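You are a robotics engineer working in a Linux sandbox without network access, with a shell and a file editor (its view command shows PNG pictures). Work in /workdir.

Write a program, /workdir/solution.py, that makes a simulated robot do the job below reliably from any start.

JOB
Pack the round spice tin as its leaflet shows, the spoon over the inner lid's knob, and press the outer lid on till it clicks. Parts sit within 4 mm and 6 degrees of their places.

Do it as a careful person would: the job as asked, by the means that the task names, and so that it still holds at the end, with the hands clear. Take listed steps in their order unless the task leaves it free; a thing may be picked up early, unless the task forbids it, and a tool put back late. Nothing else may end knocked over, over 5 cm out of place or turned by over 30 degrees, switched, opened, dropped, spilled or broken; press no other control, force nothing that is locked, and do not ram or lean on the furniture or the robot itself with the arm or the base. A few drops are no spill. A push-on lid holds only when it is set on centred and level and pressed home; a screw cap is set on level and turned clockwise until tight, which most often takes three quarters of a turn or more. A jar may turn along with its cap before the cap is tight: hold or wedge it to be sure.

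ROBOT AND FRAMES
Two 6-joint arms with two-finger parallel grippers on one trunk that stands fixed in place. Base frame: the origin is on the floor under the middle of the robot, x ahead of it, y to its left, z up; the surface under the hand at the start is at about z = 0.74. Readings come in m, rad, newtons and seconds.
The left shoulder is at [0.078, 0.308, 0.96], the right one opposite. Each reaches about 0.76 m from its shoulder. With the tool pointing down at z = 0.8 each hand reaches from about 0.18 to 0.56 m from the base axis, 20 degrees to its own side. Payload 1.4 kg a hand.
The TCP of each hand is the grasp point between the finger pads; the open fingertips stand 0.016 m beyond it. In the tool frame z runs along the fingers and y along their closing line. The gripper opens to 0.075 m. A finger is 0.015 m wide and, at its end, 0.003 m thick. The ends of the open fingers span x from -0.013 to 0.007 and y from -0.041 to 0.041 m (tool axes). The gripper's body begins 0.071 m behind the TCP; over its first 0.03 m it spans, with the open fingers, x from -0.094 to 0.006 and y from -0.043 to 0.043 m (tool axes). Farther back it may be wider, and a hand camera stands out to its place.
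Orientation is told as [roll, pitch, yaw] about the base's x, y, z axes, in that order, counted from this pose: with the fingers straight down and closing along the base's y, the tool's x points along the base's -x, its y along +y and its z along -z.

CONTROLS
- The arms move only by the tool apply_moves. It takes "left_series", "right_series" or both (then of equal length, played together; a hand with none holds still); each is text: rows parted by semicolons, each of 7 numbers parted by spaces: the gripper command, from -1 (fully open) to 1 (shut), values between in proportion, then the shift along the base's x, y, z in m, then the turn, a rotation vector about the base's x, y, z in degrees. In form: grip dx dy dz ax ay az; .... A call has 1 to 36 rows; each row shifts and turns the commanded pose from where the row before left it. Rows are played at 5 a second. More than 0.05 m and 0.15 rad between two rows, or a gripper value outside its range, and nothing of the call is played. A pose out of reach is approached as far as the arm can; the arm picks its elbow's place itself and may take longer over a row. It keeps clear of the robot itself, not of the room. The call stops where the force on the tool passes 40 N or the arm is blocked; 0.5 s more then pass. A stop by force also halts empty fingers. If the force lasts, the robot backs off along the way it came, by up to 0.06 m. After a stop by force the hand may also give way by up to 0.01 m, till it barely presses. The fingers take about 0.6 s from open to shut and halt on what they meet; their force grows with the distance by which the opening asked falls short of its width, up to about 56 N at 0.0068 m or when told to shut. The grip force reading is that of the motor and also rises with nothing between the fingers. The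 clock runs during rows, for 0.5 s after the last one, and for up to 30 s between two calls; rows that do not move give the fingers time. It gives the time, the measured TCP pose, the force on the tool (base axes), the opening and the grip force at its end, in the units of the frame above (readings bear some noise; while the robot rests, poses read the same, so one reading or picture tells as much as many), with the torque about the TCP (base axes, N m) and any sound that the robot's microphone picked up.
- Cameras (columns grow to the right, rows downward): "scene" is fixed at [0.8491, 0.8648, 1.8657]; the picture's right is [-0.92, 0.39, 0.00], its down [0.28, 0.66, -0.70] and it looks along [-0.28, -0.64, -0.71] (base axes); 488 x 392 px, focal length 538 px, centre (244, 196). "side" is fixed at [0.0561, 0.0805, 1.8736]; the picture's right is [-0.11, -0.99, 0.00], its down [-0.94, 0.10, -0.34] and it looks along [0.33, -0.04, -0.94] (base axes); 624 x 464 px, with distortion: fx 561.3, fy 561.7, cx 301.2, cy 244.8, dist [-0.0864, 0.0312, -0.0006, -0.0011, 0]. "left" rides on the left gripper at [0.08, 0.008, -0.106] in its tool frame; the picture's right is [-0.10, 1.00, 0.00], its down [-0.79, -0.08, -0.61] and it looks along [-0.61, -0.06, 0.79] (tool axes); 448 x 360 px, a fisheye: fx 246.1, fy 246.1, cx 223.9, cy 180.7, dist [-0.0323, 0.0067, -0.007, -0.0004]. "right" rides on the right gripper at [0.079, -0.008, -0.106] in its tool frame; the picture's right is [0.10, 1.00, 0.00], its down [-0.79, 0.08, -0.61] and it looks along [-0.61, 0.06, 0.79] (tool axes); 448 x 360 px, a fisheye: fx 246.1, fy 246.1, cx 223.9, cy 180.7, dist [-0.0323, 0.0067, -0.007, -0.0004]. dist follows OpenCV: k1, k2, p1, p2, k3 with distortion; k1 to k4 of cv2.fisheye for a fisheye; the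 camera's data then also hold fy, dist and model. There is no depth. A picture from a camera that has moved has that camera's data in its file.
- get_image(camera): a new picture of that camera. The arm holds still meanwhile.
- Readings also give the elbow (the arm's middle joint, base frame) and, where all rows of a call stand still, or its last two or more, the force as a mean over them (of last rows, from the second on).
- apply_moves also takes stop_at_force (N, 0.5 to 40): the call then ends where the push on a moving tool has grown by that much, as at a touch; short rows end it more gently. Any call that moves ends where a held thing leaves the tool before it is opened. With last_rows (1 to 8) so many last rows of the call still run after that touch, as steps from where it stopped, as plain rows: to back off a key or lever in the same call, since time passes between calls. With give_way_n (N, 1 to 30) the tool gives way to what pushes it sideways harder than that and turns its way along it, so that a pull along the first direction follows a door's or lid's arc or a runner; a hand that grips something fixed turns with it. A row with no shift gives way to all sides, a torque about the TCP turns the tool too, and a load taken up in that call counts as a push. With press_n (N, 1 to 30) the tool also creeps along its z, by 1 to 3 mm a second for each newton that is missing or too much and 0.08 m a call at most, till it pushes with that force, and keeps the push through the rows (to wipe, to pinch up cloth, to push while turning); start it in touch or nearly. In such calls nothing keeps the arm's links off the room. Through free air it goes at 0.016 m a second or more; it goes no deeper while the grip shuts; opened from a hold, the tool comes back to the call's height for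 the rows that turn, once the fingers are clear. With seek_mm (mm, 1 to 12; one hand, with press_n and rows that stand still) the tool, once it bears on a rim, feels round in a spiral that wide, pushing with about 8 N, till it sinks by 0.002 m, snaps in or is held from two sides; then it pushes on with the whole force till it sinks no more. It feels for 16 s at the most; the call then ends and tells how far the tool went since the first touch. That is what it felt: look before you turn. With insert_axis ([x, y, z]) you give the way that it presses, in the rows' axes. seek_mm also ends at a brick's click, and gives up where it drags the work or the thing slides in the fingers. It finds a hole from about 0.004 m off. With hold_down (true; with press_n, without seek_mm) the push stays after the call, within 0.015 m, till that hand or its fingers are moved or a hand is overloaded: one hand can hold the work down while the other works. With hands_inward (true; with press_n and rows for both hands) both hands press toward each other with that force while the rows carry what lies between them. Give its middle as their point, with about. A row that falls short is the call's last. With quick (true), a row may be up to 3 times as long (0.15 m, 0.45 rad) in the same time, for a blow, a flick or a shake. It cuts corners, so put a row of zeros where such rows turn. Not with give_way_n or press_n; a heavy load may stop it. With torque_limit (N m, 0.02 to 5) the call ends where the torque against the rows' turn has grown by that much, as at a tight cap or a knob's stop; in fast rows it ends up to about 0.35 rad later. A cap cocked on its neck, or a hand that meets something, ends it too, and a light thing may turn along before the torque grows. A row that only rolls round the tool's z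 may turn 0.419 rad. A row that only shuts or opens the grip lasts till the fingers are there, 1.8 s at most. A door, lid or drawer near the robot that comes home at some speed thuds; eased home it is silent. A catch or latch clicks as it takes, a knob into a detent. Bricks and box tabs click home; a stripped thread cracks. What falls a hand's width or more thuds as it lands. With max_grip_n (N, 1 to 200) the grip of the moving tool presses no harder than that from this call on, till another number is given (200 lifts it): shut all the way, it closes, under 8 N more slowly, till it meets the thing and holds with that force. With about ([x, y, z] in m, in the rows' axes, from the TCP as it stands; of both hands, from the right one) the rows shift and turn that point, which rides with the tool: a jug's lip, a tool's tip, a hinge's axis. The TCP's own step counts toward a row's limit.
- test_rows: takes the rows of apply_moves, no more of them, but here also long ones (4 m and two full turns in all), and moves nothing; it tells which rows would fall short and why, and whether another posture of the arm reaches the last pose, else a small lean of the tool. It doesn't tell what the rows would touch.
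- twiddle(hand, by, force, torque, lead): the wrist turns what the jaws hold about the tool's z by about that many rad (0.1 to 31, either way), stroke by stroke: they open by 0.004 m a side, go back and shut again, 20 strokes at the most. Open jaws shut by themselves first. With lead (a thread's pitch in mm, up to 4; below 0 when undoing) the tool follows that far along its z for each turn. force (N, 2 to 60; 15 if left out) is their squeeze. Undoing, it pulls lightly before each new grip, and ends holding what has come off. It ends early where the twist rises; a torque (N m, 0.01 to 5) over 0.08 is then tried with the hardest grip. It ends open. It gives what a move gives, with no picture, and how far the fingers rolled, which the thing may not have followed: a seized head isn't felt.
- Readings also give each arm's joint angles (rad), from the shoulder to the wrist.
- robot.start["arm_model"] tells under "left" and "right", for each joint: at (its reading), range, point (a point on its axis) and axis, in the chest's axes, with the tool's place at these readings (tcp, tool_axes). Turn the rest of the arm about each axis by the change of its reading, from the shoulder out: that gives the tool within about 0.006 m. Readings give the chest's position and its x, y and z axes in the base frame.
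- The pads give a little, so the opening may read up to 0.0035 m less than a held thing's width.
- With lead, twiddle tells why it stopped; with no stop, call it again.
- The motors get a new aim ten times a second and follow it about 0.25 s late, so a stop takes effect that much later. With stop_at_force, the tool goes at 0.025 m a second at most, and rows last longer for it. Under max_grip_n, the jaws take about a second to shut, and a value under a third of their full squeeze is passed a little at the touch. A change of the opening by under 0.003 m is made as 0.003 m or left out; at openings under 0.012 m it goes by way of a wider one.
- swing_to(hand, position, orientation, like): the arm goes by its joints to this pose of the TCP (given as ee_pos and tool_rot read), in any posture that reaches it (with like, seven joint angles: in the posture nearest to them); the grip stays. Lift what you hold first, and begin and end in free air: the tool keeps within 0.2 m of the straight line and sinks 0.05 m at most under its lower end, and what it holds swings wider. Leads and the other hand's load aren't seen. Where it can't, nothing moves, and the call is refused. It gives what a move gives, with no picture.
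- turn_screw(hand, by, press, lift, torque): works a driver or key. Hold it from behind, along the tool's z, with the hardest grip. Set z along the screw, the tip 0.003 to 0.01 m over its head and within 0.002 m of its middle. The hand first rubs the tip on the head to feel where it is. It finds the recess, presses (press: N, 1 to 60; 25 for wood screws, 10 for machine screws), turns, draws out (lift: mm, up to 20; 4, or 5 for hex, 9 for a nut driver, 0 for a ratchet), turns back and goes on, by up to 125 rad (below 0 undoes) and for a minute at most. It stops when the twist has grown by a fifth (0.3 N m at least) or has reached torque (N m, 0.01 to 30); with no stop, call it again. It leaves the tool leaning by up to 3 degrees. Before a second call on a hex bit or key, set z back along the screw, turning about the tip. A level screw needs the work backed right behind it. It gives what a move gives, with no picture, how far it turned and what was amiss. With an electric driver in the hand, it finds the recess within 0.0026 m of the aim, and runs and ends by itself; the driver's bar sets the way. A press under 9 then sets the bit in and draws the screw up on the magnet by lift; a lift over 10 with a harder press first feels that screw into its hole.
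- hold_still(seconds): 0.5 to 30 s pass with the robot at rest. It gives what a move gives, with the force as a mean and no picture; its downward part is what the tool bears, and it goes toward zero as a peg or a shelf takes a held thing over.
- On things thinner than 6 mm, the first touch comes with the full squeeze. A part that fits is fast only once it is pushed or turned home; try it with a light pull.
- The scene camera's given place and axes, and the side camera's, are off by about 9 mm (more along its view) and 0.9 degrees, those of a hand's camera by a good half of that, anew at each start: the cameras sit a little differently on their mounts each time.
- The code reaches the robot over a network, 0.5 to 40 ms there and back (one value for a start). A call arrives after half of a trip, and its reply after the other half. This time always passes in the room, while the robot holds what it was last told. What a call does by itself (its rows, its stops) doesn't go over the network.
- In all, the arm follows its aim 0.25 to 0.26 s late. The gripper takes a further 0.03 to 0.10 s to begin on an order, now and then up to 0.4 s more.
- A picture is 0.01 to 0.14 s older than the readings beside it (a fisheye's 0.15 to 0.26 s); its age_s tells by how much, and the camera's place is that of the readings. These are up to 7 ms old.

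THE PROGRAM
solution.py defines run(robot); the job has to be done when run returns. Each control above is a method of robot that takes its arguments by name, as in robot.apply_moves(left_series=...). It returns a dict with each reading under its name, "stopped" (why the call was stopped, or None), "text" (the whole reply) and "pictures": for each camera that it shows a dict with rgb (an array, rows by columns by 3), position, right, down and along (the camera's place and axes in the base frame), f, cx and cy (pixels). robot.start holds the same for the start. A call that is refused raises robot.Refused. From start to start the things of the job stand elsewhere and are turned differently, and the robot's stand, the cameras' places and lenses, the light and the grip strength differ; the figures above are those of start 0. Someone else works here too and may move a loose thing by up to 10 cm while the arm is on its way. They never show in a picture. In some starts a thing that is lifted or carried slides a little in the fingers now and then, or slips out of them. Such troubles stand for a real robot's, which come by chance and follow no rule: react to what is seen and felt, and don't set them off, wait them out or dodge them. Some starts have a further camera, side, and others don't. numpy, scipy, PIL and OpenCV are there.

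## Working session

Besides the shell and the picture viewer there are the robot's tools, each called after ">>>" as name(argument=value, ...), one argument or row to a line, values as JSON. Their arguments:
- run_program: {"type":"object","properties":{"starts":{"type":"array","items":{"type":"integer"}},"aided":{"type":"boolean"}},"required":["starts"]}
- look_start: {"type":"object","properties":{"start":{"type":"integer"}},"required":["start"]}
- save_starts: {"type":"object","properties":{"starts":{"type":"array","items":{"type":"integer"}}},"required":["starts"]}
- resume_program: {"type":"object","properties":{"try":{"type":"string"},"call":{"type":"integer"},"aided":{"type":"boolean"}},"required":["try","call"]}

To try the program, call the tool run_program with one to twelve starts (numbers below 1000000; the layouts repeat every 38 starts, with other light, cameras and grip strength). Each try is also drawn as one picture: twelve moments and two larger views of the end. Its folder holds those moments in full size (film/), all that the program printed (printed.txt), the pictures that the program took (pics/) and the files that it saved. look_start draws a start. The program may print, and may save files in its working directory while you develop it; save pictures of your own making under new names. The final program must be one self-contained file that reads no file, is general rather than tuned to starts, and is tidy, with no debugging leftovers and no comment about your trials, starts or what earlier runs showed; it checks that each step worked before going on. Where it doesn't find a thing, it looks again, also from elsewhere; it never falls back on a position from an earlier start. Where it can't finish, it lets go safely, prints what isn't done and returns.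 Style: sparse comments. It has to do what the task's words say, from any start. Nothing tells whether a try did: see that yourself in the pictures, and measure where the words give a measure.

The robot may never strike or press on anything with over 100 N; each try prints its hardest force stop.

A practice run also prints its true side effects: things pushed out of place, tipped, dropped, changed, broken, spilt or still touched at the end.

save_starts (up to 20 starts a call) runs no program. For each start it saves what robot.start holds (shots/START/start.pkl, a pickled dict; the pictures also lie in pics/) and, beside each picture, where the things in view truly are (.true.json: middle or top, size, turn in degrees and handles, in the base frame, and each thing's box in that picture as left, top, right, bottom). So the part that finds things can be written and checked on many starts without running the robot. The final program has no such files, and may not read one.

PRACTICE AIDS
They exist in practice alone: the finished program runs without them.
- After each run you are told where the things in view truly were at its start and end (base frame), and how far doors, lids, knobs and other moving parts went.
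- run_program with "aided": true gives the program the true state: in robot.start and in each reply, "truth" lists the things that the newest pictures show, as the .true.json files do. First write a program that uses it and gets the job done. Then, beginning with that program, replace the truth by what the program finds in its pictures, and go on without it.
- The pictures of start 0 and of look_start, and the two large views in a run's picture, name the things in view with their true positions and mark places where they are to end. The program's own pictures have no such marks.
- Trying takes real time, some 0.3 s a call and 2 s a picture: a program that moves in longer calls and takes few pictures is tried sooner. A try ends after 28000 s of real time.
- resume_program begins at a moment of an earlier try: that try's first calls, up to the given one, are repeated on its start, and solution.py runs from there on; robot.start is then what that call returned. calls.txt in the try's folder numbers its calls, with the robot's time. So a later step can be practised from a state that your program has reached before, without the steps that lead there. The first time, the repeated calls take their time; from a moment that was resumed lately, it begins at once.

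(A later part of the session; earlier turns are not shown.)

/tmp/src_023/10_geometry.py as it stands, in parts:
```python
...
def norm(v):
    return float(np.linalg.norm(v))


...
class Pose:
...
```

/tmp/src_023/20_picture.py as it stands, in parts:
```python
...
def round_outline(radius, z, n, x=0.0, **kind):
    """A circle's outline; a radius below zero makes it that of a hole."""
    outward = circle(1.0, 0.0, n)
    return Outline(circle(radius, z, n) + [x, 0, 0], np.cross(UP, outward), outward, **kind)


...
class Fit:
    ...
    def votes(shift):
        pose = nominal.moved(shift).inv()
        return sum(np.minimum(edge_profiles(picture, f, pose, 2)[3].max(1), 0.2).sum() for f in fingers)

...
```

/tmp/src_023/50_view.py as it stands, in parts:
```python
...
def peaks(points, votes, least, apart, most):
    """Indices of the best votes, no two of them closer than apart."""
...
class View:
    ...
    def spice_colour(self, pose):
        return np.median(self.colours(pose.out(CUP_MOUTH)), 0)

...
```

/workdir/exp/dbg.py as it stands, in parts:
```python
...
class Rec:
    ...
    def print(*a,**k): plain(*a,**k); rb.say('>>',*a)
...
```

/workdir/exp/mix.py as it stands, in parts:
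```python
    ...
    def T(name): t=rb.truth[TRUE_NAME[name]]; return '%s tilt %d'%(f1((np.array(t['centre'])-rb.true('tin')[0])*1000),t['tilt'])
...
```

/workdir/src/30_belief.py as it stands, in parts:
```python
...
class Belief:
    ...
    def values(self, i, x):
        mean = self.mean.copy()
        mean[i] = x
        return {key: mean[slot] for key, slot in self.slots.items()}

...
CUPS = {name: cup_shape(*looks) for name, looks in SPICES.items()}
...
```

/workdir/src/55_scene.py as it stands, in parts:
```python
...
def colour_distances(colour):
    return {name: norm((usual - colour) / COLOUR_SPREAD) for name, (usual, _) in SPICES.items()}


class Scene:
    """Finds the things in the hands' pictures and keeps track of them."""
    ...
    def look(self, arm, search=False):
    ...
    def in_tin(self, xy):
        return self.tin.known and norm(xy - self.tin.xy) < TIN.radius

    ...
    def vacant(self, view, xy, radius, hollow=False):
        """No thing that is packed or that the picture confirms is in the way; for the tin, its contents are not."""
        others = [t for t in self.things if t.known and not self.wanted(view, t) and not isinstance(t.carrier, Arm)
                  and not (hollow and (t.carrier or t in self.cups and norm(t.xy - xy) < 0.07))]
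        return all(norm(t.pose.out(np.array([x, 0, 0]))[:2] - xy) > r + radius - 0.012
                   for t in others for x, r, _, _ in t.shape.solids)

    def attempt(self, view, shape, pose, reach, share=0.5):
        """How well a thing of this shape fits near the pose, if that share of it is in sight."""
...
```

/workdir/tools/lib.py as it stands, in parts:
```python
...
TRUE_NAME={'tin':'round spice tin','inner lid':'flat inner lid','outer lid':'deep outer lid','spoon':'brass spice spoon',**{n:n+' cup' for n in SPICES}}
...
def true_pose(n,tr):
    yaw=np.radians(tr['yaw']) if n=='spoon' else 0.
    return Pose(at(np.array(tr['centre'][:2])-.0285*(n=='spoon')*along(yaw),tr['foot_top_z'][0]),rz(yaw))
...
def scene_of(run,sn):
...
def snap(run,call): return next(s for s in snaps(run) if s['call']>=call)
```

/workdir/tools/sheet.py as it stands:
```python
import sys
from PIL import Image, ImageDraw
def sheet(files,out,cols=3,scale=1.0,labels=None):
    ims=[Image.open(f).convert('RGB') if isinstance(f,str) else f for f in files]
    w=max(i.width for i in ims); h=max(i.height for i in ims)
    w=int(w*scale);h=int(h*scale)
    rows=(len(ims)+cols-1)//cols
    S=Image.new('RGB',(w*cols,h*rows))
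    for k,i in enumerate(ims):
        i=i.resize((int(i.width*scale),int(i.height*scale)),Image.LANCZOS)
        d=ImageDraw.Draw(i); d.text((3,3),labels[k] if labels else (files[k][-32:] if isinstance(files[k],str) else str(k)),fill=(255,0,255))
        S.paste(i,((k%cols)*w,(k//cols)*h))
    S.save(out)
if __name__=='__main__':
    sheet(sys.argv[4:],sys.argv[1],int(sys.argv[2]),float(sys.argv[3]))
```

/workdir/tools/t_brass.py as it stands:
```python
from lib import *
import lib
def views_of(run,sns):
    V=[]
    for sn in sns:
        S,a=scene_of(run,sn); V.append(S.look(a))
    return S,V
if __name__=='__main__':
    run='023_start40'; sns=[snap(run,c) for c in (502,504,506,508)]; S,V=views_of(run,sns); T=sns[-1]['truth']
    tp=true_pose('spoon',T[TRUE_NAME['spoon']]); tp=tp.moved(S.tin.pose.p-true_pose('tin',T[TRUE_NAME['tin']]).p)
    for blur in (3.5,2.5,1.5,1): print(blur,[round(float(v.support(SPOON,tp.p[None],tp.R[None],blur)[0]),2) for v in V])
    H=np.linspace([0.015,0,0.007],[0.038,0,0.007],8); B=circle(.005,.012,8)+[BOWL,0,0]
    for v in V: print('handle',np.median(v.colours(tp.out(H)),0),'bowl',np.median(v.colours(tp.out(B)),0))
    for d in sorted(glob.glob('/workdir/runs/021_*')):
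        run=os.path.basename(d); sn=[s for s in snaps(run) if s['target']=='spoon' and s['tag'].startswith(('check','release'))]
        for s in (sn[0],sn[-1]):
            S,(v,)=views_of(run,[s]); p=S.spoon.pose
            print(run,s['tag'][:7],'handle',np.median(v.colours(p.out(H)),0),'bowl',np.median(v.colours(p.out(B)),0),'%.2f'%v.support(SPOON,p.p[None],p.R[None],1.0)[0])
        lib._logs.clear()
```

```bash
cd /workdir; cat src/70_job.py src/80_pack.py src/90_run.py | head -c 29500
```

```text
# ---------------------------------------------------------------- handling

PARK = {"right": Pose([0.28, -0.37, 0.98], tool_axes(-0.1)), "left": Pose([0.28, 0.43, 0.98], tool_axes(0.5))}
# Position, heading and pitch of the poses from which the hands look over the table.
VANTAGES = {"right": [(0.40, -0.25, 0.98, 0, 0), (0.29, -0.26, 0.99, 0, 0), (0.55, -0.35, 0.95, 0, 18),
                      (0.48, -0.14, 0.96, 25, 10), (0.31, -0.06, 0.99, 10, 0)],
            "left": [(0.30, 0.14, 0.99, -10, 0), (0.42, 0.16, 0.97, 0, 5), (0.55, 0.20, 0.95, 0, 22),
                     (0.46, 0.05, 0.95, -30, 15), (0.31, 0.03, 0.97, -70, 5)]}
SEARCH_PLACES = np.array(list(itertools.product((0.28, 0.48, 0.68), (-0.36, -0.16, 0.04, 0.24))))


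class Handling:
    """Looking for, taking and setting down the things, each step checked by eye and by feel."""

    def __init__(self, robot):
        self.scene = Scene(robot)
        self.tin, self.right = self.scene.tin, self.scene.arms["right"]
        self.random = np.random.default_rng(1)

    def park(self, arm):
        if norm(arm.pose.p - PARK[arm.hand].p) > 0.03:
            arm.travel(*plan_route(self.scene, arm, PARK[arm.hand]))

    def go(self, arm, pose):
        self.park(arm.other)
        arm.travel(*plan_route(self.scene, arm, pose))

    def look_from(self, arm, pose, search):
        """The view from this pose; None if the hand does not get there."""
        try:
            self.go(arm, pose)
        except Trouble as trouble:
            print(f"On the way to look: {trouble}")
            return None
        return self.scene.look(arm, search)

    def vantages(self, arm):
        """The poses from which a hand looks over the table, each leant as far as the wrist needs."""
        for x, y, z, heading, pitch in VANTAGES[arm.hand]:
            poses = [Pose([x, y, z - k / 100], tool_axes(*np.radians([heading, pitch + 4 * k]))) for k in range(4)]
            for pose in poses:
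                if arm.strain(pose) < np.inf and Room(self.scene).gaps([pose], hand_points(OPEN))[0] > 0.02:
                    yield pose
                    break

    def calibrate(self, arm):
        for pose in self.vantages(arm):
            mount, match = calibrate_mount(arm.hand, self.scene.pictures[arm.hand], arm.width)
            if match > 0.6:
                arm.mount = mount
                return
            self.go(arm, pose)
            self.scene.picture(arm)
        raise Trouble(f"the {arm.hand} camera does not show its fingers")

    def survey(self):
        """Look over the whole table with both hands."""
        for arm in self.scene.arms.values():
            for pose in self.vantages(arm):
                view = self.look_from(arm, pose, search=True)
                if view:
                    self.scene.find_leaflet(view)
        self.sweep()

    def found(self, *names):
        return all(thing and (thing.carrier or thing.sightings > 1) for thing in map(self.scene.get, names))

    def arm_for(self, xy):
        return self.scene.arms["right" if xy[1] < 0.06 else "left"]

    def sweep(self):
        """Look at the table part by part from near, and again at what was only glimpsed, till all is found."""
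        for y, x in list(itertools.product((0.24, 0.10, -0.08, -0.24, -0.40), (0.69, 0.54, 0.39, 0.25))) * 3:
            for name in NAMES:
                thing = self.scene.get(name)
                if thing and not self.found(name):
                    self.inspect(self.arm_for(thing.xy), thing.hull.mean(0), search=True)
            if self.found(*NAMES):
                return
            xy = [x, y] + self.random.uniform(-0.03, 0.03, 2)
            self.inspect(self.arm_for(xy), at(xy, TABLE + 0.03), search=True)
        raise GaveUp("not found: " + ", ".join(name for name in NAMES if not self.found(name)))

    def inspect(self, arm, point, way=UP, search=False):
        pose = plan_viewpoint(self.scene, arm, point, way)
        return pose and self.look_from(arm, pose, search)

    def search_near(self, name, xy, least=0.39):
        """Look around a place from several sides, for the thing standing and then, with so much support, fallen."""
        views = []
        for way in (UP, *circle(0.5, 1.0, 3) @ rz(self.random.uniform(0, 2 * np.pi))):
            if self.found(name):
                return
            glimpsed = self.scene.get(name)
            point = at(glimpsed.xy if glimpsed else xy, TABLE + 0.03)
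            views += filter(None, [self.inspect(self.arm_for(point), point, way, search=True)])
        if self.found(name) or name == "tin" or not views:
            return
        _, pose = self.scene.find_fallen(views, name, xy, 0.17)
        middle, axis = pose.out(0.02 * UP), at(along(bearing(pose.R[:, 2])), 0)
        views = [self.inspect(self.arm_for(middle), middle, way, search=True) for way in (UP + axis, UP - axis, UP)]
        views = list(filter(None, views))
        if views and not self.found(name):
            support, pose = self.scene.find_fallen(views, name, middle[:2], 0.04)
            if support > least:
                self.scene.accept_fallen(views, name, pose)

    def locate(self, name):
        """The thing of this name; if it is not where it was, look around there and then farther and farther off."""
        last = self.scene.last_places[name]
        places = [last, *sorted(SEARCH_PLACES, key=lambda xy: norm(xy - last))]
        for least, xy in itertools.product((0.39, 0.36, 0.33), places):
            self.search_near(name, xy, least)
            if self.found(name):
                return self.scene.get(name)
        raise GaveUp(f"the {name} is not found")

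    def check(self, arm, name, thing, planned):
        """Make sure by eye that the thing still is where the hand is going for it."""
        self.scene.look(arm)
        moved = twist_between(planned, thing.frame)
        if self.scene.get(name) is not thing or thing.astray or norm(moved[:2]) > 0.012 or abs(moved[5]) > 0.2:
            raise Trouble("it is no longer where it was")

    def take(self, name, carry):
        arm, grip, thing = carry.arm, carry.grip, self.scene.get(name)
        planned, tight = thing.frame, self.scene.in_tin(thing.xy) and thing in self.scene.cups

        def grasp(height):
            return (thing.frame @ grip.hold(carry.turned, carry.pitch)).moved(height * UP)

        arm.open(grip.width + 0.008 if tight else grip.opening)
        above = thing.hull[:, 2].max() - grasp(0.0).out(FINGERTIP)[2] + 0.008
        if visible_share(self.scene, arm, grasp(above + 0.04), thing) < 0.5:
            self.inspect(arm, thing.hull.mean(0))
        self.go(arm, grasp(above + 0.04))
        self.check(arm, name, thing, planned)
        arm.move(grasp(above))
        self.check(arm, name, thing, planned)
        arm.settle(grasp(above), 0.0012 if tight else 0.003, 0.005, 3)
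        arm.move(grasp(0.0))
        if arm.miss(grasp(0.0))[2] < -0.007 or not (arm.settle(grasp(0.0), 0.0025, 0.002) or norm(arm.miss(grasp(0.0))) < 0.005):
            raise Trouble("the fingers did not get around it")
        arm.shut(grip.force)
        if abs(arm.width - grip.width) > 0.0035:
            raise Trouble(f"the fingers closed to {arm.width * 1000:.0f} mm instead of on it")
        self.scene.grasped(arm, thing, grip)
        clear = np.maximum(np.array([BEAM_FRONT + 0.014, Room(self.scene).wall + 0.02]) - thing.hull[:, :2].min(0), 0)
        low = arm.pose.moved(at(clear, 0.01))
        arm.move(low, low.moved(max(0.015, TABLE + TRAVEL_HEIGHT - 0.01 - thing.hull[:, 2].min()) * UP))
        self.watch(arm)

    def watch(self, arm):
        """See how the load sits in the fingers."""
        view = self.scene.look(arm)
        if view.misses(arm.load) and abs(arm.width - arm.held_width) > 0.0015:
            raise Trouble("it has shifted in the fingers")
        return view

    @staticmethod
    def holding(arm, pose):
        """The tool's pose that brings the load to this pose."""
        return pose @ arm.load.pose.inv() @ arm.pose

    def align(self, arm, goal, across):
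        """Bring the load to its goal in the air, till a new picture shows it there."""
        for _ in range(3):
            arm.settle(self.holding(arm, goal()), across, 0.0025)
            self.watch(arm)
            if norm((goal().p - arm.load.pose.p)[:2]) < 1.3 * across:
                return

    def pass_edge(self, arm, goal, edge, below, across):
        """Lower the load past an edge that is so high above its goal, to so far below that edge."""
        for attempt in range(7):
            scatter = 0.0012 * (attempt > 1) * along(2.4 * attempt)
            self.align(arm, lambda: goal().moved(at(scatter, edge + 0.005)), across)
            arm.move(self.holding(arm, goal().moved(at(scatter, edge - below))))
            if arm.load.pose.p[2] < goal().p[2] + edge - min(below / 2, 0.005):
                return
        raise Trouble("it does not go in")

    def land(self, arm, goal, across, look=True):
        """Go down the last millimetres till the load stands; returns how far above its goal it stays."""
        if look:
            arm.move(self.holding(arm, goal().moved(0.005 * UP)))
            self.watch(arm)
        for _ in range(3):
            arm.move(self.holding(arm, goal()))
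            miss = goal().p - arm.load.pose.p
            if norm(miss[:2]) < across and miss[2] > -0.002:
                break
        return -miss[2]

    def release(self, arm, z, carrier, play):
        arm.open(arm.width + play)
        self.scene.released(arm, z, carrier)
        arm.move(arm.pose.moved(0.015 * UP), arm.pose.moved(0.055 * UP), step=0.008)
        return self.scene.look(arm)

    def set_down(self, arm, spot):
        self.go(arm, self.holding(arm, spot.moved(0.055 * UP)))
        self.watch(arm)
        if Room(self.scene).spare(arm.load.shape, spot) < 0.004:
            raise Trouble("the spot to set it down is taken")
        self.land(arm, lambda: spot, 0.01)
        self.release(arm, TABLE, None, 0.018)

    def set_aside(self, name):
        carry = plan_rescue(self.scene, self.scene.get(name))
        self.take(name, carry)
        self.set_down(carry.arm, plan_rest(self.scene, carry.arm))

    def stand_up(self, name):
        """The thing of this name, standing; if it has fallen, it is first set upright on a free spot."""
        for _ in range(3):
            thing = self.locate(name)
            if not thing.fallen:
                return thing
            self.set_aside(name)
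        raise Trouble("it does not stand")

    def free_hands(self):
        """Set down what is still held, so that the tin can be seen anew, and take note of what has slipped."""
        for arm in self.scene.arms.values():
            if arm.load and abs(arm.width - arm.held_width) < 0.005:
                self.set_down(arm, plan_rest(self.scene, arm))
                self.tin.sightings = 0
            elif arm.load:
                self.scene.lose(arm.load)
                arm.load = None
                arm.move(arm.pose.moved(max(0.01, TABLE + 0.13 - arm.pose.p[2]) * UP))
                arm.open()
            elif arm.grip > 0.9:
                arm.open(arm.width + 0.02)

    def nudge(self, name, goal):
        """Slide a cup along the floor of the tin with the fingertips spread inside its rim."""
        arm, cup, grip = self.right, self.scene.get(name), Grip(0, CUP_HEIGHT - 0.006, 0.022, 0.022, 0)
        outward = bearing(cup.pose.p - shoulder(arm.hand))
        holds = [grip.hold(outward + turned, pitch) for turned in HEADINGS[6:-6] for pitch in PITCHES[2:8]]
        hold = min(holds, key=lambda hold: arm.strain(cup.frame @ hold) + 5 * (1 + hold.R[2, 2]))
        arm.open(grip.opening)
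        self.go(arm, (cup.frame @ hold).moved(0.04 * UP))
        self.check(arm, name, cup, cup.frame)
        if cup.doubted:
            raise Trouble(f"the {name} is not seen in the tin")
        arm.settle((cup.frame @ hold).moved(0.012 * UP), 0.003, 0.003)
        arm.settle(cup.frame @ hold, 0.0015, 0.0015, 3)
        arm.open(0.040)
        shift = at((goal().p - cup.pose.p)[:2], 0)
        cup.put(Pose(cup.pose.p + shift), slack(0.002, 0.0004, 0.003), self.tin)
        arm.settle((cup.frame @ hold).moved(0.0006 * unit(shift)), 0.0008, 0.003)
        arm.open(grip.opening)
        arm.move(arm.pose.moved(0.05 * UP))
        self.scene.look(arm)

# ---------------------------------------------------------------- the job

RING = 0.058
SEATS = {**dict.fromkeys(SPICES, FLOOR), "inner lid": 0.046, "spoon": 0.049, "outer lid": 0.045}
# The leaflet's places around the salt, clockwise from above, and the way that the spoon's bowl points.
BEARINGS = {name: -k * np.pi / 3 for k, name in enumerate(SPICES) if k}
BEARINGS["spoon"] = BEARINGS["coriander"]
# What has to be seen in its place before a thing goes in.
BEFORE = {**{name: NAMES[1:k] for k, name in enumerate(NAMES)}, "spoon": ["inner lid"], "outer lid": ["spoon"]}


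class Packing(Handling):
    def __init__(self, robot):
        super().__init__(robot)
        self.attempts = collections.Counter()

    @property
    def clicked(self):
        return any(arm.snapped for arm in self.scene.arms.values())

    def free_hands(self):
        if self.clicked and self.right.load:
            self.release(self.right, TABLE + SEATS["outer lid"], self.tin, 0.02)
        super().free_hands()

    def ring_turn(self, without=None):
        """The turn of the ring of cups in the tin's frame: as they stand, or at first as suits the arm."""
        ways_out = [cup.local.p[:2] @ rz(BEARINGS[name])[:2, :2] for name, cup in self.scene.spices.items()
                    if name in BEARINGS and name != without and cup.carrier is self.tin]
        if ways_out:
            return bearing(np.sum(ways_out, 0))
        return bearing(self.tin.pose.into(self.tin.pose.p * 2 - shoulder("right"))) - 0.7

    def seat(self, name, counted=False):
        """Where a thing belongs, in the base frame, going by the other cups or with its own place counted."""
        angle = self.ring_turn(None if counted else name) + BEARINGS.get(name, 0.0)
        xy = RING * along(angle) * (name in BEARINGS and name in SPICES)
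        if name == "spoon":
            xy = self.scene.inner.local.p[:2]
        pose = self.tin.pose @ Pose(at(xy, SEATS[name]), rz(angle))
        return Pose(pose.p, rz(bearing(pose.R[:, 0]) if name == "spoon" else 0.0))

    def fetch(self, name):
        """End with the thing in the right hand, held as its seat needs; returns its yaw at the seat."""
        for _ in range(3):
            thing = self.stand_up(name)
            self.locate("tin")
            carry = plan_carry(self.scene, thing, self.seat(name))
            self.take(name, carry)
            if carry.spot is None:
                return carry.yaw
            self.set_down(carry.arm, Pose(carry.spot, rz(carry.yaw)))
        raise Trouble("it cannot be taken the right way")

    def pack(self, name):
        arm, yaw = self.right, self.fetch(name)
        thing, planned = arm.load, self.seat(name)

        def goal():
            seat = self.seat(name)
            if self.tin.doubted or norm(seat.p - planned.p) > 0.02 or name == "spoon" and not self.tin.turn_known:
                raise Trouble("the tin is no longer where it was")
            return seat if name == "spoon" else Pose(seat.p, rz(yaw))

        if name.endswith("lid"):
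            self.sight_tin(arm, goal)
        if name == "outer lid":
            return self.close(arm, goal)
        edge = (SEATS["inner lid"] + INNER_LID.height if name == "spoon" else TIN.height) - SEATS[name]
        self.go(arm, self.holding(arm, goal().moved((edge + 0.012) * UP)))
        self.watch(arm)
        if name in SPICES:
            inward = at(unit(self.tin.xy - planned.p[:2]), 0) * (name != "salt")
            self.pass_edge(arm, lambda: goal().moved(0.003 * inward), edge, 0.005, 0.0015)
            self.pass_edge(arm, lambda: self.gap(goal()), CUP_HEIGHT, 0.012, 0.001)
        else:
            self.pass_edge(arm, goal, edge, 0.007, 0.0008)
        if self.land(arm, goal, 0.0012, look=name != "inner lid") > 0.007:
            raise Trouble("something is in the way of setting it down")
        self.release(arm, TABLE + SEATS[name], self.tin, 0.006 if name in SPICES else 0.012)

    def gap(self, seat):
        """The place near a seat where a cup has most room between its neighbours and the wall."""
        places = np.vstack([circle(r, 0.0, 16)[:, :2] for r in (0, 0.0007, 0.0014, 0.002, 0.003)]) + seat.p[:2]
        gaps = [TIN_INSIDE - CUP_RADIUS - np.linalg.norm(places - self.tin.xy, axis=1), np.full(len(places), 0.003)]
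        gaps += [np.linalg.norm(places - cup.xy, axis=1) - 2 * CUP_RADIUS for cup in self.scene.cups if cup.carrier is self.tin]
        best = (np.min(gaps, 0) - 0.2 * np.linalg.norm(places - seat.p[:2], axis=1)).argmax()
        return Pose(at(places[best], seat.p[2]), seat.R)

    def offsets(self):
        """How far each packed cup is from its place."""
        return {name: norm(self.seat(name, True).p[:2] - cup.xy) for name, cup in self.scene.spices.items()
                if cup.carrier is self.tin}

    def tidy(self):
        for _ in range(0 if self.scene.inner.carrier else 5):
            name, offset = max(self.offsets().items(), key=lambda item: item[1], default=(None, 0.0))
            if offset < 0.0018:
                return
            self.nudge(name, lambda: self.seat(name))

    def sight_tin(self, arm, goal):
        """A lid hides the tin from the camera, so the tin is sighted with the lid held beyond or beside it."""
        heading, matches = heading_of(arm.hand, self.holding(arm, goal())), []
        points = np.vstack([hand_points(arm.width), arm.pose.into(arm.load.hull)])
        for reach, way in ((0.07, 0.0), (0.05, 0.0), (0.1, 1.3), (0.1, -1.3), (0.03, 0.0)):
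            pose = self.holding(arm, goal().moved(at(reach * along(heading + way), 0.035)))
            if arm.strain(pose) < np.inf and Room(self.scene).gaps([pose], points)[0] > 0.005:
                self.go(arm, pose)
                view = self.watch(arm)
                if view.confirms(self.tin):
                    return
                if self.tin in view.match:
                    matches.append(view.match[self.tin])
        if max(matches, default=1.0) < 0.2:
            raise Trouble("the tin is no longer where it was")

    def close(self, arm, goal):
        """Set the outer lid on level, and press harder and harder till it clicks."""
        edge, lid, aim = TIN.height - SEATS["outer lid"], arm.load, np.zeros(3)
        self.go(arm, self.holding(arm, goal().moved(0.028 * UP)))
        self.align(arm, lambda: goal().moved((edge + 0.004) * UP), 0.0008)
        for _ in range(6):
            arm.move(self.holding(arm, goal().moved(aim - 0.006 * UP)))
            self.watch(arm)
            lean = lid.pose.R[:2, 2]
            if self.clicked or lid.pose.p[2] < goal().p[2] + 0.0035 and norm(lean) < 0.03:
                break
            aim = aim - 0.002 * at(unit(lean), 0)
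        if not self.clicked and lid.pose.p[2] > goal().p[2] + 0.006:
            raise Trouble("it does not go over the tin's rim")
        for force in (8, 16, 22, 27, 32, 37):
            if not self.clicked:
                arm.push(arm.reading.out(FINGERTIP), -force * UP)
        arm.push(arm.reading.out(FINGERTIP), np.zeros(3))
        if not self.clicked:
            raise Trouble("it did not click")
        self.free_hands()

    def uncover(self):
        """Take the inner lid off again if the cups under it, which show the way for the spoon, may have turned."""
        if self.scene.inner.carrier is self.tin and not self.scene.spoon.carrier and not self.tin.turn_known:
            self.set_aside("inner lid")
            for cup in self.scene.cups:
                cup.sightings = 0

    def confirm(self, thing):
        """Look at a packed thing till a picture shows it; it is lost if they show that it is not there."""
        for way in (UP, *circle(0.4, 1.0, 3)):
            if thing.sightings:
                return
            self.inspect(self.right, thing.hull.mean(0), way)
        if thing.doubted:
            self.scene.lose(thing)

    def in_place(self, name):
        """Whether the thing is seen in its seat, or so near to it that a cup only needs a nudge."""
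        if name == "outer lid":
            return self.clicked
        if self.scene.get(name) and self.scene.get(name).carrier:
            self.confirm(self.scene.get(name))
        thing = self.locate(name)
        miss, limit = twist_between(thing.frame, self.seat(name)), 0.01 if name in SPICES else 0.004
        if norm(miss[:2]) > limit or abs(miss[2]) > 0.004 or norm(miss[3:]) > 0.06:
            return False
        if not thing.carrier:
            seated = Pose(at(thing.xy, TABLE + SEATS[name]), rz(bearing(thing.pose.R[:, 0])))
            thing.put(seated, slack(0.002, 0.0004, 0.003), self.tin)
        return True

    def see_to(self, name):
        """Pack the thing unless it is in its place, and start afresh whenever a step fails."""
        while True:
            try:
                self.free_hands()
                self.search_near("tin", self.tin.xy)
                if self.in_place(name):
                    return
                if self.attempts[name] < 8:
                    self.stand_up(name)
                    self.locate("tin")
                    self.uncover()
                    for earlier in BEFORE[name]:
                        self.see_to(earlier)
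                    self.tidy()
                    self.pack(name)
            except Trouble as trouble:
                print(f"{name}: {trouble}")
                if self.scene.get(name):
                    self.scene.get(name).sightings = 0
            self.attempts[name] += 1
            if self.attempts[name] > 8:
                raise GaveUp(f"the {name} could not be put in its place")

    def run(self):
        for arm in self.scene.arms.values():
            self.calibrate(arm)
        self.survey()
        for name in NAMES[1:]:
            self.see_to(name)

    def withdraw(self):
        """Leave both hands empty and clear of the things."""
        for step in (self.free_hands, self.free_hands, *[lambda a=arm: self.park(a) for arm in self.scene.arms.values()]):
            try:
                step()
            except Trouble as trouble:
                print(f"On withdrawing: {trouble}")

    def left_to_do(self):
        return [name for name in NAMES[1:] if name == "outer lid" and not self.clicked
                or not (self.scene.get(name) and self.scene.get(name).carrier is self.tin)]

def run(robot):
    job = Packing(robot)
    try:
        job.run()
    except (Trouble, GaveUp, np.linalg.LinAlgError) as trouble:
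        print(f"Stopped: {trouble}")
    job.withdraw()
    left = job.left_to_do()
    print("Not packed: " + ", ".join(left) if left else "The tin is packed and its lid has clicked.")
```

```bash
cd /workdir; cat tools/lib.py; cat exp/dbg.py; cat exp/mix.py; cat tools/t_refall.py
```

```text
import glob,pickle,json,sys,time,os
for _f in sorted(glob.glob('/workdir/src/[0-8]*.py')): exec(compile(open(_f).read(),_f,'exec'))
np.set_printoptions(precision=2,suppress=True,linewidth=200)
sys.path.insert(0,'/workdir/tools')
from sheet import sheet
from PIL import Image
def read_pose(r,h): return Pose(r[h+'_ee_pos'],Rotation.from_euler('xyz',r[h+'_tool_rot']).as_matrix()@DOWN_POSE)
def start(s): return pickle.load(open(f'/workdir/shots/{s}/start.pkl','rb'))
def truth(s):
    T={}
    for f in glob.glob(f'/workdir/shots/{s}/pics/*.true.json'):
        for t in json.load(open(f))['things']: T[t['name']]=t
    return T
TRUE_NAME={'tin':'round spice tin','inner lid':'flat inner lid','outer lid':'deep outer lid','spoon':'brass spice spoon',**{n:n+' cup' for n in SPICES}}
def canvas(pic,k=2,mask=False):
    im=pic.rgb.copy()
    if mask: im[pic.free==0]=im[pic.free==0]*.6+[0,0,90]
    return cv2.resize(im.astype(np.uint8),None,fx=k,fy=k,interpolation=cv2.INTER_CUBIC)
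def dots(im,uv,k=2,col=(255,0,255)):
    for u,v in (uv+.5)*k-.5:
        if 0<=u<im.shape[1]-1 and 0<=v<im.shape[0]-1: im[int(v):int(v)+2,int(u):int(u)+2]=col
def overlay(view,k=2):
    im=canvas(view.picture,k); cam=view.camera
    for t,o in view.parts(view.things): dots(im,view.picture.pixels(cam.into(t.pose.out(o.points))),k,(255,0,255) if view.match.get(t,0)>.45 else (0,255,255))
    return Image.fromarray(im)
class Dummy:
    def __init__(s,st): s.start=st
SHAPES=lambda: {'tin':TIN,'inner lid':INNER_LID,'outer lid':OUTER_LID,'spoon':SPOON,**CUPS}
def restore(sn):
    B=Belief(); B.mean,B.covariance,B.slots=sn['mean'].copy(),sn['cov'].copy(),dict(sn['slots'])
    A={}
    for h in SIDE:
        a=A[h]=Arm.__new__(Arm); a.belief,a.hand,a.keys,a.q,a.lag,a.width,a.mount,a.load=B,h,[h],sn['q'],sn['lag'],sn['width'],Pose(*sn['mount']),None
    T={n:Thing(B,n,s) for n,s in SHAPES().items()}
    for n,(p,R,c) in sn['things'].items():
        T[n].rest=Pose(p,R); T[n].carrier=A.get(c) or T.get(c)
        if c in A: A[c].load=T[n]
    return View(A[sn['h']],Picture(sn['data']),list(T.values())),T
def snaps(run): return pickle.load(open(f'/workdir/runs/{run}/snaps.pkl','rb'))
def true_pose(n,tr):
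    yaw=np.radians(tr['yaw']) if n=='spoon' else 0.
    return Pose(at(np.array(tr['centre'][:2])-.0285*(n=='spoon')*along(yaw),tr['foot_top_z'][0]),rz(yaw))
class Lazy(Picture):
    last=[None]
    def __getattr__(s,n):
        if n not in('rgb','smooth','level'): raise AttributeError(n)
        if s.last[0] is not s: rgb=s.rgb8.astype(np.float32); s.last[:]=[s,dict(rgb=rgb,smooth=cv2.GaussianBlur(rgb,(0,0),.7),level=cv2.GaussianBlur(rgb,(0,0),3.)+14)]
        return s.last[1][n]
def anch(pattern='*'):
    D=[]
    for f in sorted(glob.glob(f'/tmp/anch_{pattern}.pkl')):
        for i,d in enumerate(pickle.load(open(f,'rb'))):
            p=Lazy.__new__(Lazy); p.__dict__=d['pic']; d['pic']=p; d['cam']=Pose(*d['cam']); d['id']=f[10:-4]+':%d'%i; D.append(d)
    return D
def world(d):
    B=Belief(); W={}
    for n,s in SHAPES().items():
        if TRUE_NAME[n] in d['T']: W[n]=Thing(B,n,s); W[n].put(true_pose(n,d['T'][TRUE_NAME[n]]),slack())
    return W
def unwrap(d,W,n,radii,z,k=180):
    """picture sampled on circles of the thing"""
    P=np.stack([circle(r,z,k) for r in radii]); return sample(d['pic'].rgb,d['pic'].pixels(d['cam'].into(W[n].pose.out(P))))
def crop(d,p,size,k=4):
    C=d['cam'].into(p); uv=d['pic'].pixels(C); h=max(12,size/norm(C)*246); M=np.array([[2*h/200,0,uv[0]-h],[0,2*h/200,uv[1]-h]])
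    return cv2.warpAffine(d['pic'].rgb,M,(200,200),flags=cv2.INTER_CUBIC|cv2.WARP_INVERSE_MAP).clip(0,255).astype(np.uint8),M
SH={'tin':TIN,'cup':CUPS['cumin'],'white':CUPS['salt'],**CUPS,'inner':INNER_LID,'outer':OUTER_LID,'spoon':SPOON,'leaflet':LEAFLET}
_logs={}
def log(run):
    if run not in _logs: _logs[run]=pickle.load(open(f'/workdir/runs/{run}/log.pkl','rb'))
    return _logs[run]
_pics={}
def reply(run,call):
    L=log(run)
    if run not in _pics:
        fs=sorted((f for f in glob.glob(f'/workdir/runs/{run}/pics/*.png') if not os.path.basename(f).startswith('000')),key=lambda f:int(os.path.basename(f).split('_')[0]))
        cs=[i for i,l in enumerate(L) if i and l[2].get('pictures')]; assert len(fs)>=len(cs),(len(fs),len(cs)); _pics[run]=dict(zip(cs,fs[len(fs)-len(cs):]))
    r=dict(L[call][2]); r['pictures']={c:{**p,'rgb':np.array(Image.open(_pics[run][call] if call else f'/workdir/runs/{run}/pics/000_{c}.png').convert('RGB'))} for c,p in r['pictures'].items()}; return r
class Replay:
    def __init__(s,st): s.start=st
    def get_image(s,camera): return s.reply
def scene_of(run,sn):
    rb=Replay(reply(run,0)); S=Scene(rb); B=S.belief; B.mean,B.covariance,B.slots=sn['mean'].copy(),sn['cov'].copy(),dict(sn['slots']); rb.reply=reply(run,sn['call']); by=dict(S.arms); by.update({t.name:t for t in S.things+[S.leaflet]})
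    for d in sn['things']:
        if d['key'] not in by: c=by[d['key']]=Thing(B,d['key'],SH[d['shape']]); S.cups.append(c); S.things.append(c)
    for d in sn['things']:
        t=by[d['key']]; t.rest=d['rest'] and Pose(*d['rest']); t.carrier=by.get(d['carrier']); t.fallen=d.get('fallen',False); t.doubted,t.sightings,t.colours=d['doubted'],d['sightings'],list(d['colours'])
        if d['name'] in SPICES: S.spices[d['name']]=t; t.shape=CUPS[d['name']]
    for h,d in sn['arms'].items():
        a=S.arms[h]; a.q,a.lag,a.width,a.mount,a.reading,a.load=d['q'],d['lag'],d['width'],Pose(*d['mount']),Pose(*d['reading']),by.get(d['load']); a.target=a.pose
    S.numbers=itertools.count(1000); return S,S.arms[sn['hand']]
def snap(run,call): return next(s for s in snaps(run) if s['call']>=call)
import pickle, time, sys, traceback, resource
TRUE_NAME={'tin':'round spice tin','inner lid':'flat inner lid','outer lid':'deep outer lid','spoon':'brass spice spoon',**{n:n+' cup' for n in SPICES}}
def f1(v): return '['+' '.join('%5.1f'%x for x in v)+']'
class Rec:
    def __init__(s,robot):
        s.r=robot; s.log=[('start',{},s.slim(robot.start))]; s.last=robot.start; s.start=robot.start; s.Refused=robot.Refused; s.truth={}; s.fresh=set(); s.note(robot.start); s.snaps=[]; s.lines=[]; s.job=None; s.name='tin'; s.tin0=s.true('tin')[0][:2] if s.true('tin') else 0
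    def slim(s,out): return {**{k:v for k,v in out.items() if k!='arm_model'},'pictures':{c:{k:v for k,v in p.items() if k!='rgb'} for c,p in out.get('pictures',{}).items()}}
    def note(s,out):
        for t in out.get('truth',[]): s.truth[t['name']]=t
        if 'truth' in out: s.fresh={t['name'] for t in out['truth']}
    def say(s,*a): s.lines.append('%3d '%(len(s.log)-1)+' '.join(map(str,a)))
    def __getattr__(s,n):
        def f(**k):
            out=getattr(s.r,n)(**k); s.log.append((n,k,s.slim(out))); s.note(out)
            if 'left_ee_pos' in out:
                s.last=out; ex=[l for l in out['text'].split('\n') if l and not l.startswith(('left','right','chest','time','picture','truth','head pan','stops so'))]
                if ex and n!='get_image' or out.get('stopped'): s.say('!!',out.get('stopped'),ex)
            return out
        return f
    def true(s,n):
        tr=s.truth.get(TRUE_NAME.get(n))
        if tr:
            yaw=np.radians(tr['yaw']); return at(np.array(tr['centre'][:2])-.0285*(n=='spoon')*along(yaw),tr['foot_top_z'][0]),yaw,tr['tilt']
    def save(s):
        pickle.dump(s.log,open('log.pkl','wb')); pickle.dump(s.snaps,open('snaps.pkl','wb')); open('trace.txt','w').write('\n'.join(s.lines)+'\n')
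def state(S):
    B=S.belief; nm={c:n for n,c in S.spices.items()}; sh={TIN:'tin',**{s:n for n,s in CUPS.items()},INNER_LID:'inner',OUTER_LID:'outer',SPOON:'spoon',LEAFLET:'leaflet'}
    return dict(mean=B.mean.copy(),cov=B.covariance.astype(np.float64),slots=dict(B.slots),
      arms={h:dict(q=a.q,lag=a.lag,width=a.width,mount=(a.mount.p,a.mount.R),reading=(a.reading.p,a.reading.R),load=a.load and a.load.name) for h,a in S.arms.items()},
      things=[dict(key=t.name,name=nm.get(t,t.name),shape=sh[t.shape],rest=(t.rest.p,t.rest.R) if t.known else None,carrier=t.carrier and t.carrier.keys[0],doubted=t.doubted,fallen=t.fallen,sightings=t.sightings,colours=list(t.colours)) for t in S.things+[S.leaflet]])
_look=Scene.look
def look(S,arm,*a,**k):
    rb=S.robot; st=state(S); t0=time.process_time(); v=_look(S,arm,*a,**k); fr=sys._getframe(1); tags=[]
    while fr and len(tags)<3: tags.append(fr.f_code.co_name); fr=fr.f_back
    tag='<'.join(t for t in tags if t not in('run','pack','watch','<genexpr>'))[:22]
    nm={c:n for n,c in S.spices.items()}; st.update(call=len(rb.log)-1,hand=arm.hand,tag=tag,target=rb.name,truth=dict(rb.truth),fresh=set(rb.fresh),after={nm.get(t,t.name):(t.pose.p,t.pose.R,v.match.get(t)) for t in S.things if t.known},cam=(v.camera.p,v.camera.R)); rb.snaps.append(st)
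    t=S.spices.get(rb.name) or next((x for x in S.things if x.name==rb.name),None); txt=''
    if t and t.known and S.tin.known:
        rel=t.pose.p-S.tin.pose.p; txt='%-5s est%s m%.2f/%.2f'%(rb.name[:5],f1(rel*1000),v.match.get(t,-1),v.match.get(S.tin,-1)); tr,tt=rb.true(rb.name),rb.true('tin')
        if t.carrier is arm: txt+=' tilt%.1f'%np.degrees(np.arccos(min(1,t.pose.R[2,2])))
        if tr and tt: txt+=' err%s%s t%d'%(f1((rel-tr[0]+tt[0])*1000),'' if TRUE_NAME[rb.name] in rb.fresh else '(old)',tr[2])+(' yaw%.1f'%np.degrees(wrap(bearing(t.pose.R[:,0])-tr[1])) if t.shape is SPOON else '')
    rb.say(arm.hand[0],'%-22s'%tag,txt,'F%s w%.1f %.1fs'%(f1(arm.force),arm.width*1000,time.process_time()-t0),' '.join('?%s:%.2f'%(nm.get(x,x.name)[:5],v.match[x]) for x in S.things if v.misses(x)))
    return v
Scene.look=look
_pack=Packing.pack
def pack(J,name,*a,**k): J.scene.robot.name=name; return _pack(J,name,*a,**k)
Packing.pack=pack
_plan=plan_carry
def plan_carry(S,t,goal):
    c=_plan(S,t,goal); S.robot.say('PLAN',S.robot.name,c.arm.hand,'cost %.1f pitch %.0f turned %.0f yaw %.0f x %.3f'%(c.cost,np.degrees(c.pitch),np.degrees(c.turned),np.degrees(c.yaw),c.grip.point[0]),'spot',c.spot); return c
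_move=Arm.move
def move(a,*P,**k):
    _move(a,*P,**k); m=a.miss(P[-1])@rz(bearing(a.pose.p-shoulder(a.hand))); a.robot.say('  mv',sys._getframe(1).f_code.co_name[:8],'miss',f1(-m*1000),'z %.0f'%(((a.load.pose.p if a.load else a.pose.out(FINGERTIP))[2]-TABLE)*1000),'Fz %.1f'%a.force[2])
Arm.move=move
_push=Arm.push
def push(a,p,F):
    p0=a.pose.p; _push(a,p,F); a.robot.say('  push',f1(F),'F',f1(a.force),'moved',f1((a.pose.p-p0)*1000))
Arm.push=push
_nudge=Packing.nudge
def nudge(J,name,goal):
    rb=J.scene.robot; keep=rb.name; rb.name=name; cup=J.scene.get(name); rb.say('NUDGE',rb.name,f1((goal().p-cup.pose.p)*1000))
    try: _nudge(J,name,goal)
    finally: rb.name=keep
Packing.nudge=nudge
_ff=Scene.find_fallen
def find_fallen(S,views,name,xy,reach):
    e,pose=_ff(S,views,name,xy,reach); rb=S.robot; tr=rb.truth.get(TRUE_NAME[name]); txt=''
    if tr and rb.true('tin'): txt='err%s true tilt %d'%(f1((pose.out(.021*UP if name in SPICES else np.zeros(3))-S.tin.pose.p+rb.true('tin')[0]-(tr['centre'] if name in SPICES else rb.true(name)[0]))*1000),tr['tilt'])
    print('  fallen',name,len(rb.log),'n%d %.2f tilt %.0f dir %.0f'%(len(views),e,np.degrees(tilt(pose.R)),np.degrees(bearing(pose.R[:,2]))),txt); return e,pose
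Scene.find_fallen=find_fallen
def summary(rb):
    if not rb.true('tin'): return
    tin=rb.true('tin')[0]; P={n:rb.true(n)[0]-tin for n in TRUE_NAME if rb.true(n)}
    ring=[n for n in SPICES if n in BEARINGS and norm(P[n][:2])<.08]; a=bearing(np.sum([P[n][:2]@rz(BEARINGS[n])[:2,:2] for n in ring],0)) if ring else 0
    E={n:norm(P[n][:2]-(RING*along(a+BEARINGS[n]) if n in SPICES and n in BEARINGS else 0))*1000 for n in P if n!='tin'}
    print('ERR',' '.join('%s %.1f'%(n[:3],e) for n,e in E.items()),'spoonyaw %.1f'%np.degrees(wrap(rb.true('spoon')[1]-a-BEARINGS['spoon'])),'z',' '.join('%.0f'%(P[n][2]*1000) for n in ('inner lid','spoon','outer lid')))
def run(robot):
    rb=Rec(robot); t0=time.process_time(); global print; import builtins; plain=builtins.print
    def print(*a,**k): plain(*a,**k); rb.say('>>',*a)
    try: J=rb.job=Packing(rb); main(J,rb) if 'main' in globals() else (J.run(),J.withdraw(),J.left_to_do() and print('LEFT',J.left_to_do()))
    except Exception: print(traceback.format_exc()[-900:])
    finally:
        try: summary(rb)
        except Exception as e: print('no summary',e)
        for l in rb.lines:
            if '!!' in l and 'snap' not in l and 'left the tool' not in l: plain(l[:150])
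        print('tin moved %.0f'%(1000*norm(rb.true('tin')[0][:2]-rb.tin0)) if rb.true('tin') else '','nudges',sum('NUDGE' in l for l in rb.lines),'calls',len(rb.log),'pics',len(rb.snaps),'t %.0f cpu %.0f MB %d'%(rb.last['time_s'],time.process_time()-t0,resource.getrusage(0).ru_maxrss/1024)); rb.save()
def main(J,rb):
    S=J.scene; t=rb.true('tin')[0]; rng=np.random.default_rng(int(abs(t[0]*7919+t[1]*104729)*10+rb.start['right_ee_pos'][0]*1e4)%100000)
    when={469:'inner lid',456:'inner lid',399:'inner lid',466:'spoon',452:'cumin',462:'pepper',461:'spoon'}.get(int(round(t[0]*1000)))
    if not when: return drops(J,rb)
    def shove():
        arm=J.right; arm.open(0.02); room=Room(S,S.tin); best=None
        for _ in range(300):
            a=rng.uniform(0,7); d=at(along(a),0); side=at(along(a+np.pi/2),0)*rng.choice([-.025,.025]); far=rng.uniform(.04,.08)
            end=S.tin.pose.p+d*far; p0=S.tin.pose.p-d*.125+side+.04*UP; p1=p0+d*(far+.03)
            R=tool_axes(bearing(p0-shoulder('right')),.15); P=[Pose(p0,R),Pose(p1,R)]
            others=[x for x in S.things if x.known and not x.carrier and x is not S.tin]
            if all(arm.strain(p)<8 for p in P) and Room(S).gaps(P[:1],hand_points(.02))[0]>.008 and .33<end[0]<.55 and -.25<end[1]<.0 and all(norm(x.xy-end[:2])>.11+x.shape.radius for x in others): best=P; break
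        if not best: return print('NO SHOVE')
        before=rb.true('tin'); J.go(arm,best[0]); arm.move(best[1],step=.006); arm.move(best[1].moved(-d*.02),best[1].moved(-d*.02+.1*UP)); arm.open(); S.picture(arm); after=rb.true('tin')
        print('SHOVE after',when,len(rb.log),f1((after[0]-before[0])*1000),'turned %.0f'%np.degrees(wrap(after[1]-before[1])))
    for arm in S.arms.values(): J.calibrate(arm)
    J.survey()
    try:
        for name in NAMES[1:]:
            J.see_to(name)
            if name==when: shove()
    finally: J.withdraw()
def drops(J,rb):
    S=J.scene; rng=np.random.default_rng(int(abs(rb.true('tin')[0][0]*7919+rb.true('tin')[0][1]*104729)*10)%100000)
    def T(name): t=rb.truth[TRUE_NAME[name]]; return '%s tilt %d'%(f1((np.array(t['centre'])-rb.true('tin')[0])*1000),t['tilt'])
    todo={n:['table','tin'] for n in ('inner lid','spoon','outer lid')}; todo[str(rng.choice(list(SPICES)[2:]))]=['tin']
    real=Packing.pack
    def pack(J,name):
        if not todo.get(name): return real(J,name)
        rb.name=name; mode=todo[name].pop(0); yaw=J.fetch(name); arm=J.right
        if mode=='tin':
            for _ in range(200):
                xy=S.tin.xy+rng.uniform(0,.075)*along(rng.uniform(0,7)); g=Pose(at(xy,TABLE+.075+.01*(name=='outer lid')),rz(bearing(J.seat(name).R[:,0]) if name=='spoon' else yaw))
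                if arm.strain(J.holding(arm,g))<12 and xy[0]>.3: break
            J.go(arm,J.holding(arm,g))
        arm.open(); arm.play([],rest=5); S.picture(arm); print('DROP',name,mode,len(rb.log),T(name)); raise Trouble('test')
    Packing.pack=pack
    try: J.run()
    finally: J.withdraw()
from t_brass import *
import re
for d in sorted(glob.glob('/workdir/runs/'+sys.argv[1])):
    run=os.path.basename(d)
    if not os.path.exists(d+'/snaps.pkl'): continue
    SN=snaps(run); done=0
    for l in open(d+'/printed.txt'):
        m=re.match(r'\s+fallen (.+?) (\d+) n(\d) (.*)',l)
        if not m or m[1] not in sys.argv[2].split(',') or done>=int(sys.argv[3]): continue
        done+=1; name,call,n=m[1],int(m[2]),int(m[3]); sns=[s for s in SN if s['call']<call][-n:]; S,V=views_of(run,sns); T=sns[-1]['truth']; tr=T[TRUE_NAME[name]]
        c=np.array(tr['centre'])+S.tin.pose.p-true_pose('tin',T[TRUE_NAME['tin']]).p; t0=time.time()
        e,p=S.find_fallen(V,name,c[:2]+([.03,.02] if n==4 else [.008,.005]),.17 if n==4 else .03); sh=CUPS.get(name) or S.named(name).shape
        mid=p.out(np.array([.0285*(name=='spoon'),0,sh.height/2]))
        print(run,name,call,'n%d %.2f tilt %.0f'%(n,e,np.degrees(tilt(p.R))),'err',(mid-c)*1000,'true tilt',tr['tilt'],'%.0fs | was'%(time.time()-t0),m[4][:50],flush=True)
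    lib._logs.clear()
```

```bash
cd /workdir/tools; export OMP_NUM_THREADS=1 OPENBLAS_NUM_THREADS=1; cat > t_intin.py <<'E'
from lib import *
run=sys.argv[1]
for call in map(int,sys.argv[2].split(',')):
    sn=snap(run,call); S,a=scene_of(run,sn); T=sn['truth']
    orig=Scene.attempt
    def att(self,view,shape,pose,reach,share=.5):
        r=orig(self,view,shape,pose,reach,share)
        if shape in CUPS.values(): print('   attempt',[n for n in CUPS if CUPS[n] is shape],(pose.p-self.tin.pose.p)*1000,'%.2f share %.2f'%(r,view.share[self.trial]))
        return r
    Scene.attempt=att
    v=S.look(a,True); Scene.attempt=orig
    tin=true_pose('tin',T[TRUE_NAME['tin']]).p; tr=(true_pose(sys.argv[3],T[TRUE_NAME[sys.argv[3]]]).p-tin)
    print(call,sn['call'],sn['tag'],'true rel',tr*1000,'found',sys.argv[3] in S.spices,[(c.name,((c.pose.p-S.tin.pose.p)*1000).round(),bool(c.carrier)) for c in S.cups if S.in_tin(c.xy)])
    pose=Pose(S.tin.pose.p+tr); print('   colour',v.spice_colour(pose),{k[:4]:round(x,1) for k,x in colour_distances(v.spice_colour(pose)).items()},'vacant',S.vacant(v,pose.p[:2],.028),'attempt %.2f'%S.attempt(v,CUPS[sys.argv[3]],pose,4,.6))
    places=v.places(.003); votes=v.votes([round_outline(0.027, 0.042, 20)], places, 0.0, 1.2); near=np.linalg.norm(places[:,:2]-pose.p[:2],axis=1)<.008
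    print('   vote near',votes[near].max() if near.any() else None,'peaks',[(((places[k]-S.tin.pose.p)*1000)[:2].round(),round(votes[k],2)) for k in peaks(places,votes,.22,.04,12)])
E
python3 t_intin.py 025_start38 165,167,169,171,173,175 turmeric
```

```text
   attempt ['coriander'] [300.68   2.51   0.35] 0.46 share 1.00
165 165 look_from<inspect<sear true rel [-55.  12.   4.] found False [('cup 3', array([ 2., -0.,  4.]), True), ('cup 5', array([-41., -42.,   4.]), True), ('cup 6', array([ 16., -55.,   4.]), True)]
   colour [-0.34  1.05  0.87] {'salt': 18.2, 'fenu': 9.8, 'chil': 22.6, 'turm': 2.0, 'pepp': 18.1, 'cori': 13.9, 'cumi': 13.9} vacant False attempt 1.00
   vote near 0.5865561008453369 peaks [(array([-56.,  12.]), np.float64(0.59)), (array([-41., -42.]), np.float64(0.59)), (array([ 16., -54.]), np.float64(0.55)), (array([ 4., -0.]), np.float64(0.32)), (array([301.,   3.]), np.float64(0.23))]
167 167 look_from<inspect<sear true rel [-55.  12.   4.] found False [('cup 3', array([ 3., -0.,  4.]), True), ('cup 5', array([-41., -42.,   4.]), True), ('cup 6', array([ 16., -55.,   4.]), True)]
   colour [-0.67  1.21  1.  ] {'salt': 20.5, 'fenu': 11.5, 'chil': 24.4, 'turm': 0.8, 'pepp': 20.0, 'cori': 16.1, 'cumi': 15.9} vacant False attempt 0.92
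   vote near 0.5780018329620361 peaks [(array([-38., -45.]), np.float64(0.58)), (array([-53.,  12.]), np.float64(0.58)), (array([-47., 192.]), np.float64(0.52)), (array([ 19., -57.]), np.float64(0.51)), (array([ 7., -3.]), np.float64(0.29))]
   attempt ['salt'] [231.66  -6.49   0.36] 0.50 share 0.67
169 169 look_from<inspect<sear true rel [-55.  12.   4.] found False [('cup 3', array([ 3., -0.,  5.]), True), ('cup 5', array([-41., -42.,   4.]), True), ('cup 6', array([ 16., -55.,   4.]), True)]
   colour [-0.54  1.26  1.03] {'salt': 21.0, 'fenu': 12.0, 'chil': 24.9, 'turm': 0.9, 'pepp': 20.6, 'cori': 16.6, 'cumi': 16.5} vacant False attempt 1.00
   vote near 0.5416455268859863 peaks [(array([-41., -39.]), np.float64(0.57)), (array([-56.,  15.]), np.float64(0.54)), (array([ 16., -54.]), np.float64(0.5)), (array([-47., 192.]), np.float64(0.49)), (array([4., 3.]), np.float64(0.38)), (array([232.,  -6.]), np.float64(0.25)), (array([ 1., 81.]), np.float64(0.23))]
171 171 look_from<inspect<sear true rel [-55.  12.   4.] found False [('cup 3', array([ 3., -0.,  4.]), True), ('cup 5', array([-41., -42.,   4.]), True), ('cup 6', array([ 16., -55.,   4.]), True)]
   colour [-0.37  1.25  1.02] {'salt': 20.8, 'fenu': 12.0, 'chil': 24.8, 'turm': 1.0, 'pepp': 20.6, 'cori': 16.5, 'cumi': 16.5} vacant False attempt 0.98
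   vote near 0.5917224884033203 peaks [(array([-59.,  12.]), np.float64(0.59)), (array([-44., -45.]), np.float64(0.57)), (array([ 16., -57.]), np.float64(0.56)), (array([ 1., -0.]), np.float64(0.37)), (array([-44., 186.]), np.float64(0.23))]
173 173 look_from<inspect<sear true rel [-55.  12.   4.] found False [('cup 3', array([ 3., -0.,  4.]), True), ('cup 5', array([-41., -42.,   4.]), True), ('cup 6', array([ 16., -55.,   4.]), True)]
   colour [-0.19  1.02  0.89] {'salt': 18.2, 'fenu': 9.7, 'chil': 23.0, 'turm': 2.2, 'pepp': 18.3, 'cori': 14.0, 'cumi': 14.1} vacant False attempt 0.97
   vote near 0.4929347038269043 peaks [(array([-47., 192.]), np.float64(0.55)), (array([-38., -45.]), np.float64(0.55)), (array([-50.,  12.]), np.float64(0.49)), (array([-200.,  381.]), np.float64(0.43)), (array([ 7., -3.]), np.float64(0.41)), (array([ 16., -54.]), np.float64(0.29))]
175 175 look_from<inspect<sear true rel [-55.  12.   4.] found False [('cup 3', array([ 3., -0.,  4.]), True), ('cup 5', array([-41., -42.,   4.]), True), ('cup 6', array([ 16., -55.,   4.]), True)]
   colour [0.2  1.44 1.  ] {'salt': 21.6, 'fenu': 13.7, 'chil': 25.1, 'turm': 3.6, 'pepp': 21.9, 'cori': 17.4, 'cumi': 17.5} vacant False attempt 1.00
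   vote near 0.6704601287841797 peaks [(array([-59.,  15.]), np.float64(0.67)), (array([-44., -42.]), np.float64(0.59)), (array([ 13., -54.]), np.float64(0.52)), (array([-47., 192.]), np.float64(0.43)), (array([1., 3.]), np.float64(0.36)), (array([61., -3.]), np.float64(0.26))]
```

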